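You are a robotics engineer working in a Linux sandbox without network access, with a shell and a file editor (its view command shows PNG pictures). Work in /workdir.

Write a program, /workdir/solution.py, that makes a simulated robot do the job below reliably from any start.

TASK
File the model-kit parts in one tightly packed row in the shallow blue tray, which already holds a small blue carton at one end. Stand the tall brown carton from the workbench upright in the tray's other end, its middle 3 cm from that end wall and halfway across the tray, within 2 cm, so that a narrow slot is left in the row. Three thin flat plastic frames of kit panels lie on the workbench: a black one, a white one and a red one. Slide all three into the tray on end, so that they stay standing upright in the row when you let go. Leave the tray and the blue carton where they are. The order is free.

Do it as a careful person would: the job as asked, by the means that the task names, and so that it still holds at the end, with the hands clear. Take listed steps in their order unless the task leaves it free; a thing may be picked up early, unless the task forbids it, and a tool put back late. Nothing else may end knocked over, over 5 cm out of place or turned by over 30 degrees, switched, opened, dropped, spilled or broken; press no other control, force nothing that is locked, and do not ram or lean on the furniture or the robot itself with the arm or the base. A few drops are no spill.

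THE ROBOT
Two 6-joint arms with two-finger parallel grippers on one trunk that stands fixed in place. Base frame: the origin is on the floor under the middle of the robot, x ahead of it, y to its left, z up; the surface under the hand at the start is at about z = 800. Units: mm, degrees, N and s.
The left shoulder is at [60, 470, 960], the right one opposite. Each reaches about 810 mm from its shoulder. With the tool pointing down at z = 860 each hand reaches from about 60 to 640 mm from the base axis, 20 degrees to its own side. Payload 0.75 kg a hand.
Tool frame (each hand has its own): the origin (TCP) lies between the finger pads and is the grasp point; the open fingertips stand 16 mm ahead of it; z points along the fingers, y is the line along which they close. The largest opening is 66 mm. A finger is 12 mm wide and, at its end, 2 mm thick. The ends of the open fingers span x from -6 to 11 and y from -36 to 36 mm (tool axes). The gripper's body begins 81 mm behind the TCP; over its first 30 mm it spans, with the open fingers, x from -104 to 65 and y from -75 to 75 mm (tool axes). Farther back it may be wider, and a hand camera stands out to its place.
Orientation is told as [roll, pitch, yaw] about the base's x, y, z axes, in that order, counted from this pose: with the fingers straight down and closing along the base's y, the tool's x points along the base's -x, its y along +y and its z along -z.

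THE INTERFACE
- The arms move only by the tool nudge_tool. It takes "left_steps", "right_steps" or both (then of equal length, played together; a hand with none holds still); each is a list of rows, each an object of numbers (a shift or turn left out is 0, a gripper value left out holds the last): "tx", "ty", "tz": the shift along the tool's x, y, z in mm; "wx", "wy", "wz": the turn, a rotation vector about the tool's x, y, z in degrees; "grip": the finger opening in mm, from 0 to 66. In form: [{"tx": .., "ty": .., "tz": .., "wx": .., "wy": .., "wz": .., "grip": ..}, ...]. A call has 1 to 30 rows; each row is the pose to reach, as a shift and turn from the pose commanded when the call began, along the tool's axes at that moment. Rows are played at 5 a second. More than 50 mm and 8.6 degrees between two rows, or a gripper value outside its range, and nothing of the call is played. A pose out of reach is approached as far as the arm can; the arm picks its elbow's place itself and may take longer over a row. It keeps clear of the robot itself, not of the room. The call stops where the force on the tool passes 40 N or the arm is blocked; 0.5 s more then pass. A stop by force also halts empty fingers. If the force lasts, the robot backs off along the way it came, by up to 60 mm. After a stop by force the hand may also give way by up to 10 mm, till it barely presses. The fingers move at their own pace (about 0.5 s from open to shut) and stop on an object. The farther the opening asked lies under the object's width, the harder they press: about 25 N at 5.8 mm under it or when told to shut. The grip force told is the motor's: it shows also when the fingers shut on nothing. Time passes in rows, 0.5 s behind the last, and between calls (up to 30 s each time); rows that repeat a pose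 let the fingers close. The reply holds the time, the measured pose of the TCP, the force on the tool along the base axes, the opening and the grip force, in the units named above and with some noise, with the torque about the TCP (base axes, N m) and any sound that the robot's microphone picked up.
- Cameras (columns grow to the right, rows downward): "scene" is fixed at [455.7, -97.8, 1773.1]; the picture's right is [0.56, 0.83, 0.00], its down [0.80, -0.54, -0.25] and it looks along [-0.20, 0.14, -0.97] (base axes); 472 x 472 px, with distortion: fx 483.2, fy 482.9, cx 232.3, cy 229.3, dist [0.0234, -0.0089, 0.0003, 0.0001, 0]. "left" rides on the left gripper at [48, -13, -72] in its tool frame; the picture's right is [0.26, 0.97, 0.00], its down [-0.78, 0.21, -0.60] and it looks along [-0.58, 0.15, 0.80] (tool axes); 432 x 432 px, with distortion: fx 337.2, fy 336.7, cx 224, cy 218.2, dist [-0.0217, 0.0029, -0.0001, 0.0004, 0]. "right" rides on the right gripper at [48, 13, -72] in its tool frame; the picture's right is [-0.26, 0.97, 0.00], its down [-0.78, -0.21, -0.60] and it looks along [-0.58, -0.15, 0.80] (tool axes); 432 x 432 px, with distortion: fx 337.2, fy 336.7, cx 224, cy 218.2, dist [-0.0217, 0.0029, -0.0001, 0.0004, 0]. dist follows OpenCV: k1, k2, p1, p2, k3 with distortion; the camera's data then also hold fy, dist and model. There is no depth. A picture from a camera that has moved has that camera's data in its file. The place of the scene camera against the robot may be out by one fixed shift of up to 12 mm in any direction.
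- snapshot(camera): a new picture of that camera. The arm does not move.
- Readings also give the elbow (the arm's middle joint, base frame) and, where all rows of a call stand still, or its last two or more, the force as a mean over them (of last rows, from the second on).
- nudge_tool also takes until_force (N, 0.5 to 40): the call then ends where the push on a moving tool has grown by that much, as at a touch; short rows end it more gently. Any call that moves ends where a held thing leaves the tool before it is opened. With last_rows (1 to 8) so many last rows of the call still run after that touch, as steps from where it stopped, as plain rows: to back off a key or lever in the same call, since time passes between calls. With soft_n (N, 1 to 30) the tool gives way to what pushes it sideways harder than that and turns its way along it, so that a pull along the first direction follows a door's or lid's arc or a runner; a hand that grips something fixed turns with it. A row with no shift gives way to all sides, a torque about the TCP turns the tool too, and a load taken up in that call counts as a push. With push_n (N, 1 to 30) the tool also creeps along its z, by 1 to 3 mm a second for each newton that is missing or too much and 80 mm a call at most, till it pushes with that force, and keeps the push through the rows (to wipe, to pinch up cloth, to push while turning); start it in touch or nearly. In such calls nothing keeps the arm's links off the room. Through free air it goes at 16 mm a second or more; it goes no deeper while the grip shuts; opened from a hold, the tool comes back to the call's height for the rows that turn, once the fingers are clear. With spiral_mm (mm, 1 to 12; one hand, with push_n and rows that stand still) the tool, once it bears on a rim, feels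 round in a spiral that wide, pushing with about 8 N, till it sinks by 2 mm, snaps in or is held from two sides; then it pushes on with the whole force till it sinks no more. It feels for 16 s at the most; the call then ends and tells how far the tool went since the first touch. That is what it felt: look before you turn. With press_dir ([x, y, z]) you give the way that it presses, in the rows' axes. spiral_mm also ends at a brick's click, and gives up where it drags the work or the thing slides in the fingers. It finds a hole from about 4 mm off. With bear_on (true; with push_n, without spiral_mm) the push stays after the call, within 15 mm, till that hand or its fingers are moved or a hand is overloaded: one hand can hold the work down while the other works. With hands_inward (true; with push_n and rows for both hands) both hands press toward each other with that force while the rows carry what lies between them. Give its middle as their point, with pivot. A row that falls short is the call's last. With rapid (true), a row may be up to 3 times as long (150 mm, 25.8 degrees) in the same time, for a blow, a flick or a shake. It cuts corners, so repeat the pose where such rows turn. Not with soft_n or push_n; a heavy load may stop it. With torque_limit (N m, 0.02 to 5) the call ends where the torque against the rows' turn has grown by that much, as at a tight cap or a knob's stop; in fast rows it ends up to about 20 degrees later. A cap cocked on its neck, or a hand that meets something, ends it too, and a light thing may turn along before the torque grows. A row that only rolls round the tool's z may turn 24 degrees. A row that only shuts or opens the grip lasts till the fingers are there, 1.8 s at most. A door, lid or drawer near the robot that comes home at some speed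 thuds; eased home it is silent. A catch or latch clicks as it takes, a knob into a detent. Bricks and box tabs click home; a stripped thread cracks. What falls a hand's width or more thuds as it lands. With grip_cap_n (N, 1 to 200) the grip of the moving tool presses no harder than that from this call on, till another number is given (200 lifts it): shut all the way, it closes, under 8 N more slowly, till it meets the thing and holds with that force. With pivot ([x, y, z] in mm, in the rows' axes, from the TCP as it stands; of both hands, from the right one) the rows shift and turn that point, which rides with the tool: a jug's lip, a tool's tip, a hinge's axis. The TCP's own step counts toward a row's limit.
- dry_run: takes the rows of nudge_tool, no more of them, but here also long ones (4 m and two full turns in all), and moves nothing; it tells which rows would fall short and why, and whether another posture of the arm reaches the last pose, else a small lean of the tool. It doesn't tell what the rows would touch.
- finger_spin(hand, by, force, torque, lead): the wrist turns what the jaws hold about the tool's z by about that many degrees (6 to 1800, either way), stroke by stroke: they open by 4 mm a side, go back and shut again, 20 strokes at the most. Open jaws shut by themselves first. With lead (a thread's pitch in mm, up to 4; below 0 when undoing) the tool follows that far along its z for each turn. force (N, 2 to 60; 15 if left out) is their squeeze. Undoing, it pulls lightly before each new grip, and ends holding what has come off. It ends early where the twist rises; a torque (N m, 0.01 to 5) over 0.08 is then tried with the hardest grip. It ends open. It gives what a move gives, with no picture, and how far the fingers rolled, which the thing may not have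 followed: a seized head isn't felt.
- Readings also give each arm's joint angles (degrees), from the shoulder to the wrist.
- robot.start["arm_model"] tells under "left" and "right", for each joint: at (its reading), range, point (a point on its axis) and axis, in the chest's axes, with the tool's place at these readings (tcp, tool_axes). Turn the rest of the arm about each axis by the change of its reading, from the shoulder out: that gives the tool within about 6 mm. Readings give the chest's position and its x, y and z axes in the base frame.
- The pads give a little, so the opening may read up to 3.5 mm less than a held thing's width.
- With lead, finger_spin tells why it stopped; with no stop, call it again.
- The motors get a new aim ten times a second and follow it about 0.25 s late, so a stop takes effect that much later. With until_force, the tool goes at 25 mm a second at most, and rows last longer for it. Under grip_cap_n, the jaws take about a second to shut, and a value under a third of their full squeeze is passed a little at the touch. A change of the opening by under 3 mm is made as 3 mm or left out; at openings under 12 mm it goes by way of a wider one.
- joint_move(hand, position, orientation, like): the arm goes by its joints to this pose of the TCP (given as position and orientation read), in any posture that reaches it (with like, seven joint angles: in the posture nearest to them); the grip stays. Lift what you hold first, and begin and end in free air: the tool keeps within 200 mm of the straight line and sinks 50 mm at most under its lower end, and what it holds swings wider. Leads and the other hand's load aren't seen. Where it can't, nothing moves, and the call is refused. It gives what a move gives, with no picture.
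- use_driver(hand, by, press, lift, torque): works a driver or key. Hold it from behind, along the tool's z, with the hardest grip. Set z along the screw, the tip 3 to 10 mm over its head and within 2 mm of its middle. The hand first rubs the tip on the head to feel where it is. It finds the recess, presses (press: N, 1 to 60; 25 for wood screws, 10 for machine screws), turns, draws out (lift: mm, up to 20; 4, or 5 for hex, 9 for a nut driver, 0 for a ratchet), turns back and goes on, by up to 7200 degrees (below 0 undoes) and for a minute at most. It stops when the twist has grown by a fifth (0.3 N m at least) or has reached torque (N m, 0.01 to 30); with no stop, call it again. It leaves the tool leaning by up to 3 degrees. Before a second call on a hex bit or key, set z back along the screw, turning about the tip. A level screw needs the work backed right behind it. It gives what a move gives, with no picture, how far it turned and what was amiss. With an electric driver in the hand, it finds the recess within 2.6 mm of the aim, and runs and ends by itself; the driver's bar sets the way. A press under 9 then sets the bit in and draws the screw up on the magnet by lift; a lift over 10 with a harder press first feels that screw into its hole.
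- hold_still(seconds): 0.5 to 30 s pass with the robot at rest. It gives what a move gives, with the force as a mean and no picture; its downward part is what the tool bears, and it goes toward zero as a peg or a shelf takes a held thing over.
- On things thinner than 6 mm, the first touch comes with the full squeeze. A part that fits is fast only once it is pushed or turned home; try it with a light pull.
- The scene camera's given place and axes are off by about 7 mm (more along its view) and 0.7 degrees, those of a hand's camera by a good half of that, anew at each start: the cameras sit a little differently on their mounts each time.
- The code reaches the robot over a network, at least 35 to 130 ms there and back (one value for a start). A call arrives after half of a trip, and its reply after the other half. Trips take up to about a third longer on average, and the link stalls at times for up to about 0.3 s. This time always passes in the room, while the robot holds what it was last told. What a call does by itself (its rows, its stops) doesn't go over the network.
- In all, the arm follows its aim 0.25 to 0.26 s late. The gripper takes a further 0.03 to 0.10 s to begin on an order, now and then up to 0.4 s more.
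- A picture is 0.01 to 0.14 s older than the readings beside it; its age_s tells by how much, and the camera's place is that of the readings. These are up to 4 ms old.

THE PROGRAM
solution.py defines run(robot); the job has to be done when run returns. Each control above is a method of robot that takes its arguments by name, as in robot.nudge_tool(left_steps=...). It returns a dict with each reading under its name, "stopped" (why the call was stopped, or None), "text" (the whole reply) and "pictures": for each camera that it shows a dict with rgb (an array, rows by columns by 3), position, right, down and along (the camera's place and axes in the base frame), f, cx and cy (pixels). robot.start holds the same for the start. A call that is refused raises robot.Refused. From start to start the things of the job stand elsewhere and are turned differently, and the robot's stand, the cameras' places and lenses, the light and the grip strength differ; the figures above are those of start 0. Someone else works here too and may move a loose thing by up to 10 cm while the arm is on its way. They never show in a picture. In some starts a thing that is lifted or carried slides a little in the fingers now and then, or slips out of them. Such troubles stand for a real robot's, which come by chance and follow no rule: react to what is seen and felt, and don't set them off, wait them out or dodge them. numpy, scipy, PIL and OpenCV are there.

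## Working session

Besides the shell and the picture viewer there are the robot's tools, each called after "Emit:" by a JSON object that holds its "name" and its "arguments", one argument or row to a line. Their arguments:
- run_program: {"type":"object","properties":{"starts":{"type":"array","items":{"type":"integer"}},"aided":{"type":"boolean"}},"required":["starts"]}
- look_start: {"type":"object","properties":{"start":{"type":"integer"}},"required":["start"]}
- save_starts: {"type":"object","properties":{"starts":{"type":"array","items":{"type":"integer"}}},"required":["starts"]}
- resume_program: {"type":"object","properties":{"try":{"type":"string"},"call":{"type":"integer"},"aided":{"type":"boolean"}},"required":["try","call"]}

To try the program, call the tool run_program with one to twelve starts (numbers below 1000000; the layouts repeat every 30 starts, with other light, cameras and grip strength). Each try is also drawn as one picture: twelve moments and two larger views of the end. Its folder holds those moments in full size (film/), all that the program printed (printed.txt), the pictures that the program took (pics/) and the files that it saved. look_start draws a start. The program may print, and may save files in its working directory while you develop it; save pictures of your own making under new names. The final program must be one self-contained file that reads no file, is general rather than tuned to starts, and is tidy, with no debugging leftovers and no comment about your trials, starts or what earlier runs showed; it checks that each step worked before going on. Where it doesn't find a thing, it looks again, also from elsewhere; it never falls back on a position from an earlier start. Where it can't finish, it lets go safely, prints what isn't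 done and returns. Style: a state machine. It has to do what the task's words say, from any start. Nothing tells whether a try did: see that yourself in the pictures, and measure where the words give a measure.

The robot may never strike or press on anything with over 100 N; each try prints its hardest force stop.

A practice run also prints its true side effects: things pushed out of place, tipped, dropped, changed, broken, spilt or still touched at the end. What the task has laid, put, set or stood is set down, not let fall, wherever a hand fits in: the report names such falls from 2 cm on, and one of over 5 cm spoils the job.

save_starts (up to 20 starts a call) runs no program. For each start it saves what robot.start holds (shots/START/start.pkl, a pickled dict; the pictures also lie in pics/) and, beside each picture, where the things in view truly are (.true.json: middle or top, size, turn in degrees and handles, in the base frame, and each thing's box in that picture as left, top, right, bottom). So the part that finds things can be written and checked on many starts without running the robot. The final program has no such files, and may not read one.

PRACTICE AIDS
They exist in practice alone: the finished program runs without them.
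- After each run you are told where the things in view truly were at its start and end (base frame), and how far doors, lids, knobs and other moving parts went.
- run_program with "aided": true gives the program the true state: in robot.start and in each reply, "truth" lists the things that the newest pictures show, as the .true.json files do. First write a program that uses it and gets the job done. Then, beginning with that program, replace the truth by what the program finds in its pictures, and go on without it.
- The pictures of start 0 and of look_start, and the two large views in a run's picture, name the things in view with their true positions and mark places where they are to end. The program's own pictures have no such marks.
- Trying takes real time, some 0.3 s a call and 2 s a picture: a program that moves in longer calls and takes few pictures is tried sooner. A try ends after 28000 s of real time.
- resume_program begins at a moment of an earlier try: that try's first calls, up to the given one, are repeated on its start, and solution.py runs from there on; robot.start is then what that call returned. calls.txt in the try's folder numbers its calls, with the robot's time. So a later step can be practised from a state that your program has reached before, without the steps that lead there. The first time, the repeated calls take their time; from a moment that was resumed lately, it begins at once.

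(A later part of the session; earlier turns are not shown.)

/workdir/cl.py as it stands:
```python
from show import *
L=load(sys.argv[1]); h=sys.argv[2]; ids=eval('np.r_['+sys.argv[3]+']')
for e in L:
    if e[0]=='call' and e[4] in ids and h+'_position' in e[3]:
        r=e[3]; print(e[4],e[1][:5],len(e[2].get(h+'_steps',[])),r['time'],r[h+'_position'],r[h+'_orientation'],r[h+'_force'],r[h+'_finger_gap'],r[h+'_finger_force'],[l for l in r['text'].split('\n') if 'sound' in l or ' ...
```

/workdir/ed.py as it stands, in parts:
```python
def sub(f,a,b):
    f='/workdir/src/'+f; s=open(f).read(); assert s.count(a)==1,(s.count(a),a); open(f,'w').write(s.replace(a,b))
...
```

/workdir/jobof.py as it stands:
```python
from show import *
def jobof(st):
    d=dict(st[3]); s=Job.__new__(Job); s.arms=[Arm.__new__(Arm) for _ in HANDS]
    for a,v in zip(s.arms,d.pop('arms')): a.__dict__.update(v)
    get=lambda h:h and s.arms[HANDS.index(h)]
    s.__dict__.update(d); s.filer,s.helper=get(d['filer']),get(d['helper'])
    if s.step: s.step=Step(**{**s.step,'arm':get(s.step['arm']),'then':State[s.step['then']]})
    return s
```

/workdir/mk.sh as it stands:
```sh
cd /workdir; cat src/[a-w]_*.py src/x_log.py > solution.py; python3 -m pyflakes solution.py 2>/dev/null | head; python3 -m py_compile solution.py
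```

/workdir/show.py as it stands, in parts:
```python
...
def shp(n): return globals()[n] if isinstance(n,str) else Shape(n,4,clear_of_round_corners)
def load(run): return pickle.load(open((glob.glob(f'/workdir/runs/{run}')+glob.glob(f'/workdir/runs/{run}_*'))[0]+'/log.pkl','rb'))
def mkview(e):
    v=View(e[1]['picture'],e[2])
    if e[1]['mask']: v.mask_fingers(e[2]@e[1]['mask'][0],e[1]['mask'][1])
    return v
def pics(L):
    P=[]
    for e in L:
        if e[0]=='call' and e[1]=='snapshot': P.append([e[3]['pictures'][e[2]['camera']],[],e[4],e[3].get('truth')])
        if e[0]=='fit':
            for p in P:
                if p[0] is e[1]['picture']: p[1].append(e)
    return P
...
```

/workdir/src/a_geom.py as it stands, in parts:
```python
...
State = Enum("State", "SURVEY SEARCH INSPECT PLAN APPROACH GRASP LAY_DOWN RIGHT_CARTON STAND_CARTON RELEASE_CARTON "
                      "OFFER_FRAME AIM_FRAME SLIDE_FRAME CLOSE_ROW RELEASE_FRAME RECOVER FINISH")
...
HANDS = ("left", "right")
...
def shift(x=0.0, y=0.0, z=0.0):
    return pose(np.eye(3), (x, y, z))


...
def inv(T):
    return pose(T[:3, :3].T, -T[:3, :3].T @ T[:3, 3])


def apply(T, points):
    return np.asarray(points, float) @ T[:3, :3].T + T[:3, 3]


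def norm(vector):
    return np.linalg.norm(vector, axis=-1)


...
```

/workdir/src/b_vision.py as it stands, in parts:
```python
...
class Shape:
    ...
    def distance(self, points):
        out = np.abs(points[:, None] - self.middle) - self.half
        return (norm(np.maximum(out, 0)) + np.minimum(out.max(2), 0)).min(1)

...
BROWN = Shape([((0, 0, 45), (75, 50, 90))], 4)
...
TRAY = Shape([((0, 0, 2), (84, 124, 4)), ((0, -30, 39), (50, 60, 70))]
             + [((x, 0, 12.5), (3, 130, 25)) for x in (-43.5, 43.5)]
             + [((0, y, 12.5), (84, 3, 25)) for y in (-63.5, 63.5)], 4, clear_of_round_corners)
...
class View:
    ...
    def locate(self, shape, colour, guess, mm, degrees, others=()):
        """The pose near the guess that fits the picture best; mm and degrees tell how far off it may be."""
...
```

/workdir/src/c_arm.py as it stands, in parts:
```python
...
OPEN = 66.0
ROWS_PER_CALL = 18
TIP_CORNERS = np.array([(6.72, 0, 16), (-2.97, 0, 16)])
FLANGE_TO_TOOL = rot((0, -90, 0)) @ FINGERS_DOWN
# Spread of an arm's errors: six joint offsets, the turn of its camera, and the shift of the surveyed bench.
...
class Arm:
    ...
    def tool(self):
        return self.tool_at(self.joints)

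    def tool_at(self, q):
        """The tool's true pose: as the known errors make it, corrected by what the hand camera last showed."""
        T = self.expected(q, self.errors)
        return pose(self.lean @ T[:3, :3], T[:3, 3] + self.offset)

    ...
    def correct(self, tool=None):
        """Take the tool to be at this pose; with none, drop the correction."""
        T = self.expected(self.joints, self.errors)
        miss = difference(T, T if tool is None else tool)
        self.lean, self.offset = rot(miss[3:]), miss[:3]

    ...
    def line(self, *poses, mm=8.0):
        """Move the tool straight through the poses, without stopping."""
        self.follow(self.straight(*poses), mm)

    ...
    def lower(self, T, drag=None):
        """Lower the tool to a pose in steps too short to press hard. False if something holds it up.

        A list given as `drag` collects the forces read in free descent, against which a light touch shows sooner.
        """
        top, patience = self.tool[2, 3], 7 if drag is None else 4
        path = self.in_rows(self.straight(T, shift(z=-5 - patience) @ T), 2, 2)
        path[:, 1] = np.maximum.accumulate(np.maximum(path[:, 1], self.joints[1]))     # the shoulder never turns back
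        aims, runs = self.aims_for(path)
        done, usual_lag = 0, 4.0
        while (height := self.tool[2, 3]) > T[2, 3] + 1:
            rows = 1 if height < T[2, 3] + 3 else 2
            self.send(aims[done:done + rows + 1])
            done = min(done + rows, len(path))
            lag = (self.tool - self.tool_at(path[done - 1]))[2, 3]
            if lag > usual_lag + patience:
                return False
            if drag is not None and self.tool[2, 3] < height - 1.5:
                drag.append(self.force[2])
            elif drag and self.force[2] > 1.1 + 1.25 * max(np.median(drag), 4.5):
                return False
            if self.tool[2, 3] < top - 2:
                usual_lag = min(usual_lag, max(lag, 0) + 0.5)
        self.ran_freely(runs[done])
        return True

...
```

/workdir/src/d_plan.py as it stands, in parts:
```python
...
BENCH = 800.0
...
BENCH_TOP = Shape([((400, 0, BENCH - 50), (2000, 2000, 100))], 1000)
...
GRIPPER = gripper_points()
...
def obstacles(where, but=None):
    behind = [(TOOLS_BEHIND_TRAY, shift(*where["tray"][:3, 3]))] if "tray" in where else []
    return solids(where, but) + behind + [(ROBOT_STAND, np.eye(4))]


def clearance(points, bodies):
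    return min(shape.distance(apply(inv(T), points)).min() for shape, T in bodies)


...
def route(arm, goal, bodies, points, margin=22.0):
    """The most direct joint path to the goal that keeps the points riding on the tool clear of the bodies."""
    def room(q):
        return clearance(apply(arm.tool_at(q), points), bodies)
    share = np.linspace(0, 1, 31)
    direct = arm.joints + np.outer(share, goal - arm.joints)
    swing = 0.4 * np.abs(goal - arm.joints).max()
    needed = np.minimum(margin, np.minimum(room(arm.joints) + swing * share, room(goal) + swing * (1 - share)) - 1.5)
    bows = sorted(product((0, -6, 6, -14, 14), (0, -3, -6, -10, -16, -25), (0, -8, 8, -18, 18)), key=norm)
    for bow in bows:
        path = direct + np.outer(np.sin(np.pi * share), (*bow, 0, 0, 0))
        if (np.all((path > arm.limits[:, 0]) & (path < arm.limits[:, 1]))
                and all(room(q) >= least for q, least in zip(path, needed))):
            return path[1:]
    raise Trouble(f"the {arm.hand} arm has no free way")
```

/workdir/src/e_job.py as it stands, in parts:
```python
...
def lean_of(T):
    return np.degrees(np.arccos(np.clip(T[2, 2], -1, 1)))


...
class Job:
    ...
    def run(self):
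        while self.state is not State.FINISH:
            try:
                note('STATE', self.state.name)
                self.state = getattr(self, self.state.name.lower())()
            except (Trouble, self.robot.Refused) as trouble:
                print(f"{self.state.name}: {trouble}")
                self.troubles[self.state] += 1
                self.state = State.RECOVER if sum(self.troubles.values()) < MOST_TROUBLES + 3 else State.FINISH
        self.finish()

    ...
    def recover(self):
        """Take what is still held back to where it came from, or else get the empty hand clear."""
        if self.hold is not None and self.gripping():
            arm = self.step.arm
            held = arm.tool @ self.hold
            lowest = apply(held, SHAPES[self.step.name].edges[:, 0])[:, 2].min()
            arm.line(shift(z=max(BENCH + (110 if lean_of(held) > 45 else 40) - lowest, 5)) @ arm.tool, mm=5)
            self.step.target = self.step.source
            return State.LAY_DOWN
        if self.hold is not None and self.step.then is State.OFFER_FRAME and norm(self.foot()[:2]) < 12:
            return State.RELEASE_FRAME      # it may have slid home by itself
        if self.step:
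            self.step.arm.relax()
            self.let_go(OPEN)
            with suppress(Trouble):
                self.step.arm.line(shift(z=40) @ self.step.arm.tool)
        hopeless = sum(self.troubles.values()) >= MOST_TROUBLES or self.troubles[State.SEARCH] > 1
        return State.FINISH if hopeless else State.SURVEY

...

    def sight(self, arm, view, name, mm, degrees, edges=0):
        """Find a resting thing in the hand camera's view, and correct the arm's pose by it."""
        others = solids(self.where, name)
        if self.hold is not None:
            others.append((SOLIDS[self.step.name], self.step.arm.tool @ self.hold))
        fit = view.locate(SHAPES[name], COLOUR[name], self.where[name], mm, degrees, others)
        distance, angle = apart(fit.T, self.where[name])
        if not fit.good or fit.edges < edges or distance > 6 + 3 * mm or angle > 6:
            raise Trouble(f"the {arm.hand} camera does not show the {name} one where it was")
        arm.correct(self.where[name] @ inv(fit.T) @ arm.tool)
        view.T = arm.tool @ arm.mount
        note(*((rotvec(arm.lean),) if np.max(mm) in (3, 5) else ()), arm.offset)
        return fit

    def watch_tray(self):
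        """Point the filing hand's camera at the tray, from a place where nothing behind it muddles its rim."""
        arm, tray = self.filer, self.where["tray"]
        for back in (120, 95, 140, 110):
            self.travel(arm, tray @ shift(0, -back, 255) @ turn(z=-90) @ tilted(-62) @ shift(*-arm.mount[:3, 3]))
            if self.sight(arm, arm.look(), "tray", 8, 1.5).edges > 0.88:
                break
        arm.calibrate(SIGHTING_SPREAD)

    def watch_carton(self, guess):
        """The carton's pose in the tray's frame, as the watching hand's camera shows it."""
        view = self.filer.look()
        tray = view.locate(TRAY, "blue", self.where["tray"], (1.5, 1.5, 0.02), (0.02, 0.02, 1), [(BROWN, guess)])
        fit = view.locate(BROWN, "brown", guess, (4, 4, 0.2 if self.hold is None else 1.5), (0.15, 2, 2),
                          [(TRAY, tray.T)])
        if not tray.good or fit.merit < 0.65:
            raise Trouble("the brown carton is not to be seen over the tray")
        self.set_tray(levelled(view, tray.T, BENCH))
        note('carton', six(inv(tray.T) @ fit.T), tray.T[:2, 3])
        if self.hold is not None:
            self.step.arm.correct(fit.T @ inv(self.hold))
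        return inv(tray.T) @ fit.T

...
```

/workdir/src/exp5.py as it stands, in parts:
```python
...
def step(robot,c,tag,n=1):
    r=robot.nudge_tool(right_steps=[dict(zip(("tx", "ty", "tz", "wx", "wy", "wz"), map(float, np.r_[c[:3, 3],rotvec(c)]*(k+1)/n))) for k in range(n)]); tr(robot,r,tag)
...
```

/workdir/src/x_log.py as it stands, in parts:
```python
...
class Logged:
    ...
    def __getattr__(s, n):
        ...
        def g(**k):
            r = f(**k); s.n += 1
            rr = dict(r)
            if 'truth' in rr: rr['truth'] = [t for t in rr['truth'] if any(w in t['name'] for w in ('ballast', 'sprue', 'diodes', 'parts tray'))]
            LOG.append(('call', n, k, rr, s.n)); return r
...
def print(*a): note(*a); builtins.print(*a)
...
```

```bash
cd /workdir && python3 cl.py 033_start84 left 77:92; python3 cl.py 033_start84 left 31:40; cat > t_route.py <<'E'
from jobof import *
L=load('033_start84')
sts=[e for e in L if e[0]=='state']
st=[s for s in sts if s[1]=='SURVEY'][-1]
j=jobof(st); a=j.filer
print(a.joints, a.rest, a.tool[:3,3])
a.correct()
bodies=[*obstacles(j.where),(BENCH_TOP,np.eye(4))]
for sh,T in bodies: print(round(sh.distance(apply(inv(T),apply(a.tool,GRIPPER))).min(),1), T[:3,3].round())
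share=np.linspace(0,1,31)
d=a.joints+np.outer(share,a.rest-a.joints)
for bow in ((0,0,0),(0,-10,0),(0,-25,0),(0,-25,-18),(0,-25,18),(0,-16,-18)):
    p=d+np.outer(np.sin(np.pi*share),(*bow,0,0,0))
    print(bow,np.round([clearance(apply(a.tool_at(q),GRIPPER),bodies) for q in p[:16]],1))
print(0.4*np.abs(a.rest-a.joints).max()/30)
E
python3 t_route.py
```

```text
77 hold_ 0 143.3 [403.1, 35.2, 921.7] [-1.3, -24.4, 5.5] [11.6, -19.8, -0.8] 48.5 14.7 []
79 nudge 2 145.0 [403.3, 35.4, 919.7] [-1.4, -24.6, 5.7] [-1.2, 4.5, 5.4] 48.5 15.0 []
80 nudge 2 145.9 [403.1, 34.7, 916.8] [-1.9, -24.6, 6.0] [3.3, -5.1, 7.7] 48.5 15.1 []
81 nudge 2 146.9 [403.1, 34.4, 915.5] [-2.1, -24.6, 6.2] [3.0, -5.1, 9.0] 48.5 15.3 []
82 nudge 2 147.9 [402.8, 34.1, 913.8] [-2.5, -24.6, 6.4] [2.9, -2.3, 9.1] 48.5 15.0 []
83 nudge 2 148.8 [403.0, 33.3, 911.6] [-2.9, -24.7, 6.7] [2.4, -3.6, 10.7] 48.5 15.1 []
84 nudge 2 149.8 [403.0, 33.0, 909.9] [-3.3, -24.8, 6.9] [3.9, -5.6, 12.4] 48.5 14.8 []
85 nudge 6 151.6 [401.9, 33.9, 926.4] [-3.2, -24.6, 6.9] [1.9, -2.0, -9.4] 48.5 15.5 []
86 nudge 11 154.4 [302.7, 249.9, 914.7] [-1.0, -24.3, 6.4] [7.7, -13.8, -2.4] 48.5 15.7 []
87 nudge 1 155.2 [301.6, 249.8, 915.4] [-1.1, -24.4, 6.4] [8.2, -10.1, -5.8] 48.5 15.3 []
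88 nudge 2 156.1 [300.5, 248.7, 915.2] [-1.2, -24.5, 6.3] [-0.3, 1.2, 4.4] 48.5 14.5 []
89 nudge 2 157.1 [300.3, 247.9, 913.9] [-1.4, -24.4, 6.4] [0.2, 0.4, 6.3] 48.5 15.1 []
90 nudge 2 158.1 [299.7, 249.2, 911.2] [-1.4, -24.4, 6.5] [0.6, -0.7, 6.3] 48.5 15.4 []
91 nudge 2 159.0 [299.7, 248.9, 908.5] [-1.4, -24.5, 6.3] [-0.7, -1.3, 6.6] 48.5 15.3 []
31 nudge 4 70.9 [299.0, 254.6, 890.8] [-0.6, -24.8, 4.7] [1.0, -0.6, 8.5] 66.0 0.0 []
32 nudge 2 72.7 [298.8, 254.6, 890.5] [-0.7, -24.8, 4.7] [1.8, -0.4, 3.9] 48.5 15.2 []
33 nudge 6 75.0 [298.4, 254.0, 921.2] [-0.2, -24.2, 4.9] [0.9, -1.1, -12.3] 48.5 15.4 []
34 nudge 11 77.8 [399.5, 40.0, 934.1] [-0.9, -24.6, 4.7] [-9.8, 18.5, -3.3] 48.5 15.6 []
35 hold_ 0 78.8 [399.9, 39.3, 933.7] [-0.9, -24.6, 4.7] [-9.6, 18.0, -3.7] 48.5 15.5 []
37 nudge 2 80.7 [400.0, 38.5, 936.5] [-0.8, -24.4, 4.5] [0.9, -0.5, -9.4] 48.5 15.4 []
38 nudge 11 83.5 [302.3, 251.7, 913.9] [-0.6, -24.7, 4.4] [7.8, -10.3, -2.1] 43.9 0.2 []
39 nudge 1 84.6 [302.4, 252.6, 914.3] [-0.9, -25.0, 4.5] [2.9, -4.4, 1.8] 22.8 0.1 []
[ 71.   45.7  62.8 -22.7  50.2  52. ] [-20. -18. 100.   0.  90.   0.] [320.5 103.7 858.1]
29.4 [408.   0. 800.]
18.3 [407.  38. 804.]
41.7 [407.  11. 849.]
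44.8 [408.   7. 849.]
169.5 [408.   0. 800.]
66.8 [0. 0. 0.]
40.7 [0. 0. 0.]
(0, 0, 0) [ 18.3  -2.9 -22.4  -2.   -4.7   6.8  21.2  52.4  72.2  92.6  97.6  95.7  96.8 100.3 103.5 108.8]
(0, -10, 0) [ 18.3  -3.2  -6.   15.3  39.   59.2  78.8 105.9 130.8 137.6 143.2 150.5 158.6 167.1 175.  181.9]
(0, -25, 0) [ 18.3  -3.9  26.   62.4 100.4 137.5 164.8 191.7 216.8 232.5 247.9 262.1 274.8 285.8 295.  302.4]
(0, -25, -18) [ 18.3   1.1  50.4 101.1 143.2 178.4 222.4 263.5 292.5 320.  344.7 366.1 383.9 398.1 408.6 415.7]
(0, -25, 18) [ 18.3  -0.8   2.7  28.3  51.8  73.7 103.1 131.4 153.3 177.7 190.8 199.  207.5 216.  223.2 229.5]
(0, -16, -18) [ 18.3   0.7  30.6  71.8 110.6 136.4 168.8 199.2 227.5 249.2 269.7 288.3 304.4 317.7 328.3 336.1]
1.2132426380467132
```

```bash
cd /workdir && cat > t_slide.py <<'E'
from show import *
import os
runs=sorted(glob.glob('runs/033_*'))+sorted(glob.glob('runs/022_*'))+sorted(glob.glob('runs/021_*'))
for r in runs:
    L=load(os.path.basename(r)); P=pics(L); out=[]
    for i,(p,fs,n,tr) in enumerate(P):
        for e in fs:
            if e[4]=='brown' and np.ndim(e[6]) and e[6][2]==1.5:
                v=mkview(e); others=[(shp(a),T) for a,T in e[8]]
                fits=[v.locate(BROWN,'brown',shift(z=-s)@e[5],e[6],e[7],others) for s in (0,7,14)]
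                b=max(fits); d=(b.T-fits[0].T)[:3,3]
                if norm(d)>1: 
                    t=[x for x in tr if 'ballast' in x['name']][0]['centre']; tt=[x for x in tr if x['name']=='parts tray' and 'centre' in x][0]['centre']
                    out.append(f"#{i} {[round(float(f.merit),2) for f in fits]} first {(fits[0].T-others[0][1])[:3,3].round(1)} best {(b.T-others[0][1])[:3,3].round(1)} true {np.subtract(t,tt)+(0,0,12.5-45)}")
    print(r,*out,sep='\n   ')
E
time python3 t_slide.py
cat > t_fz.py <<'E'
from show import *
import os
for h in HANDS:
  v=[]
  for r in sorted(glob.glob('runs/033_*'))+sorted(glob.glob('runs/022_*'))+sorted(glob.glob('runs/021_*')):
    L=load(os.path.basename(r)); st=None; seq=[]
    for e in L:
        if e[0]=='state': st=e[1]
        if e[0]=='call' and e[1]=='nudge_tool' and h+'_steps' in e[2] and st in('LAY_DOWN','STAND_CARTON'):
            rows=e[2][h+'_steps']; seq.append((e[4],len(rows),'grip' in rows[0],e[3][h+'_position'][2],e[3][h+'_force'][2]))
    for a,b in zip(seq,seq[1:]):
        if a[1]<=2 and b[1]<=2 and not a[2] and not b[2] and b[0]==a[0]+1 and b[3]<a[3]-2: v.append(a[4])
  print(h,len(v),np.percentile(v,[50,90,99,100]))
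E
python3 t_fz.py
```

```text
runs/033_start84
   #8 [0.61, 0.78, 0.96] first [-4.6 35.4 43.9] best [-3.4 34.9 26.2] true [-5.  32.  28.5]
   #34 [0.63, 1.0, 1.01] first [-2.8 45.6 41.4] best [-0.1 37.4 28.4] true [-2.  34.  30.5]
   #47 [0.79, 0.72, 0.85] first [-2.2 40.   2.1] best [  3.3  52.1 -10.3] true [-2.  36.   4.5]
runs/033_start85
   #15 [0.8, 0.81, 0.81] first [-0.1 38.4  3.3] best [ 2.2 45.2 -3.1] true [ 0.  37.   4.5]
runs/033_start86
   #12 [0.84, 0.85, 0.78] first [ 2.1 40.   2.1] best [ 3.7 45.2 -3. ] true [ 1.  38.   4.5]
runs/033_start87
runs/033_start88
runs/033_start89
runs/033_start90
runs/033_start91
runs/033_start92
   #16 [0.91, 0.9, 0.96] first [ 0.7 33.2 15.4] best [ 4.8 46.   4.3] true [-1.  31.  17.5]
   #17 [0.87, 0.86, 0.89] first [ 1.6 39.9  3.7] best [ 6.  53.5 -8.5] true [ 0.  38.   6.5]
runs/033_start93
runs/033_start94
   #11 [0.92, 0.94, 0.92] first [ 1.8 33.9 34.5] best [ 1.5 34.9 33.8] true [ 0.  34.  34.5]
runs/033_start95
runs/022_start72
runs/022_start73
runs/022_start74
runs/022_start75
   #10 [0.85, 0.93, 0.81] first [ 0.3 30.7 31.9] best [ 0.5 30.6 30.7] true [-1.  28.  33.5]
runs/022_start76
runs/022_start77
runs/022_start78
runs/022_start79
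runs/022_start80
   #17 [0.87, 0.83, 0.88] first [-0.4 38.3  3.8] best [  4.5  53.3 -10. ] true [ 0.  37.   4.5]
runs/022_start81
runs/022_start82
runs/022_start83
runs/021_start60
   #8 [0.73, 0.9, 1.02] first [ 1.6 46.5 40.2] best [ 1.5 49.6 28.3] true [ 2.  47.  30.5]
   #9 [0.98, 1.0, 1.0] first [ 0.1 32.5 27.4] best [ 0.4 35.6 24.9] true [ 1.  33.  27.5]
runs/021_start61
runs/021_start62
runs/021_start63
runs/021_start64
runs/021_start65
runs/021_start66
runs/021_start67
runs/021_start68
   #14 [0.92, 0.93, 0.89] first [-0.7 29.5 18.5] best [ 0.2 32.1 16.1] true [-1.  29.  19.5]
runs/021_start69
runs/021_start70
   #13 [0.98, 1.04, 0.76] first [-1.2 39.6 46.9] best [-1.3 39.6 45.6] true [-1.  38.  46.5]
runs/021_start71
   #9 [0.94, 0.96, 0.83] first [ 0.4 31.5 35.8] best [ 0.4 32.4 35.2] true [ 1.  30.  37.5]
left 220 [5.5 6.4 7.2 9.1]
right 57 [6.9 7.4 7.7 7.9]
real	4m21.540s
user	3m51.528s
sys	0m1.518s
```

```bash
cd /workdir && cat ed.py && cat > /tmp/e.py <<'E'
from ed import *
sub('c_arm.py','''            if lag > usual_lag + patience:
                return False
            if drag is not None and self.tool[2, 3] < height - 1.5:
                drag.append(self.force[2])
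            elif drag and self.force[2] > 1.1 + 1.25 * max(np.median(drag), 4.5):
                return False
''','''            stalled = self.tool[2, 3] > height - 1.5
            touch = 1.1 + 1.25 * max(np.median(drag), 4.5) if drag else FIRM_TOUCH
            if lag > usual_lag + patience or stalled and self.force[2] > touch:
                return False
            if drag is not None and not stalled:
                drag.append(self.force[2])
''')
sub('c_arm.py','''ROWS_PER_CALL = 18
''','''ROWS_PER_CALL = 18
FIRM_TOUCH = 14.0
''')
sub('d_plan.py','''    share = np.linspace(0, 1, 31)
''','''    arc = np.linspace(0, np.pi, 41)
    share = (1 - np.cos(arc)) / 2
''')
sub('d_plan.py','np.outer(np.sin(np.pi * share), (*bow, 0, 0, 0))','np.outer(np.sin(arc), (*bow, 0, 0, 0))')
sub('e_job.py','for back in (120, 95, 140, 110):','for back in (120, 145, 160, 130):')
sub('e_job.py','''        fit = view.locate(BROWN, "brown", guess, (4, 4, 0.2 if self.hold is None else 1.5), (0.15, 2, 2),
                          [(TRAY, tray.T)])
''','''        leeway = (4, 4, 0.2 if self.hold is None else 1.5), (0.15, 2, 2), [(TRAY, tray.T)]
        fit = view.locate(BROWN, "brown", guess, *leeway)
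        if self.hold is not None and fit.merit < 0.75:      # it may have slid down in the fingers
            lower = view.locate(BROWN, "brown", shift(z=-13) @ guess, *leeway)
            fit = lower if lower.merit > fit.merit + 0.2 else fit
''')
E
PYTHONPATH=. python3 /tmp/e.py; sh mk.sh; grep -n "self.sight(" src/e_job.py
```

```text
def sub(f,a,b):
    f='/workdir/src/'+f; s=open(f).read(); assert s.count(a)==1,(s.count(a),a); open(f,'w').write(s.replace(a,b))
def between(f,a,b,new):
    f='/workdir/src/'+f; s=open(f).read(); i=s.index(a); j=s.index(b,i+1); open(f,'w').write(s[:i]+new+s[j:])
147:        self.sight(arm, arm.look(), name, 6, 1.5, edges=0.7 if name == "brown" else 0)
153:            self.sight(arm, arm.look(), name, 4, 1)
311:        self.sight(arm, view, "tray", 2, 0.3)
411:            if self.sight(arm, arm.look(), "tray", 8, 1.5).edges > 0.88:
452:        self.sight(arm, view, "tray", mm, (0.03, 0.1, 0.5))
540:            self.sight(arm, arm.look(), step.name, 2, 1)
```

```bash
cd /workdir && cat > /tmp/e.py <<'E'
from ed import *
sub('e_job.py','edges=0.7 if name == "brown" else 0)','edges=0.7 if name == "brown" else 0.55)')
sub('e_job.py','def sight(self, arm, view, name, mm, degrees, edges=0):','def sight(self, arm, view, name, mm, degrees, edges=0.55):')
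sub('e_job.py','if not fit.good or fit.edges < edges or distance','if fit.edges < edges or fit.colour < 0.35 or distance')
sub('e_job.py','self.sight(arm, view, "tray", 2, 0.3)','self.sight(arm, view, "tray", 2, 0.3, edges=0.4)')
sub('e_job.py','self.sight(arm, view, "tray", mm, (0.03, 0.1, 0.5))','self.sight(arm, view, "tray", mm, (0.03, 0.1, 0.5), edges=0.4)      # the blue carton has some play in it')
sub('e_job.py','''            arm.line(shift(z=max(BENCH + (110 if lean_of(held) > 45 else 40) - lowest, 5)) @ arm.tool, mm=5)
            self.step.target = self.step.source
            return State.LAY_DOWN
''','''            if lowest > BENCH + 3:
                arm.line(shift(z=max(BENCH + (110 if lean_of(held) > 45 else 40) - lowest, 5)) @ arm.tool, mm=5)
                self.step.target = self.step.source
                return State.LAY_DOWN
''')
sub('e_job.py','except (Trouble, self.robot.Refused) as trouble:','except (Trouble, self.robot.Refused, ValueError, ArithmeticError) as trouble:')
E
PYTHONPATH=. python3 /tmp/e.py; sh mk.sh; cat >> t_route.py <<'E'
p=route(a,a.rest,bodies,GRIPPER); print(np.round([clearance(apply(a.tool_at(q),GRIPPER),bodies) for q in p],0)); print(np.round([a.tool_at(q)[:3,3] for q in p[::4]]))
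E
python3 t_route.py | tail -16
```

```text
(0, -25, -18) [ 18.3   1.1  50.4 101.1 143.2 178.4 222.4 263.5 292.5 320.  344.7 366.1 383.9 398.1 408.6 415.7]
(0, -25, 18) [ 18.3  -0.8   2.7  28.3  51.8  73.7 103.1 131.4 153.3 177.7 190.8 199.  207.5 216.  223.2 229.5]
(0, -16, -18) [ 18.3   0.7  30.6  71.8 110.6 136.4 168.8 199.2 227.5 249.2 269.7 288.3 304.4 317.7 328.3 336.1]
1.2132426380467132
[ 22.  25.  25.  24.  22.  22.  34.  49.  65.  80.  96. 115. 131. 138. 152. 168. 173. 180. 187. 195. 204. 212. 219. 226. 233. 240. 248. 255. 262. 269. 276. 282. 288. 293. 297. 301. 303. 301. 294.
 288.]
[[ 318.  108.  868.]
 [ 334.  106.  918.]
 [ 383.   65.  979.]
 [ 445.  -20. 1041.]
 [ 491. -140. 1095.]
 [ 500. -275. 1132.]
 [ 471. -394. 1151.]
 [ 421. -481. 1154.]
 [ 372. -533. 1143.]
 [ 338. -560. 1125.]]
```

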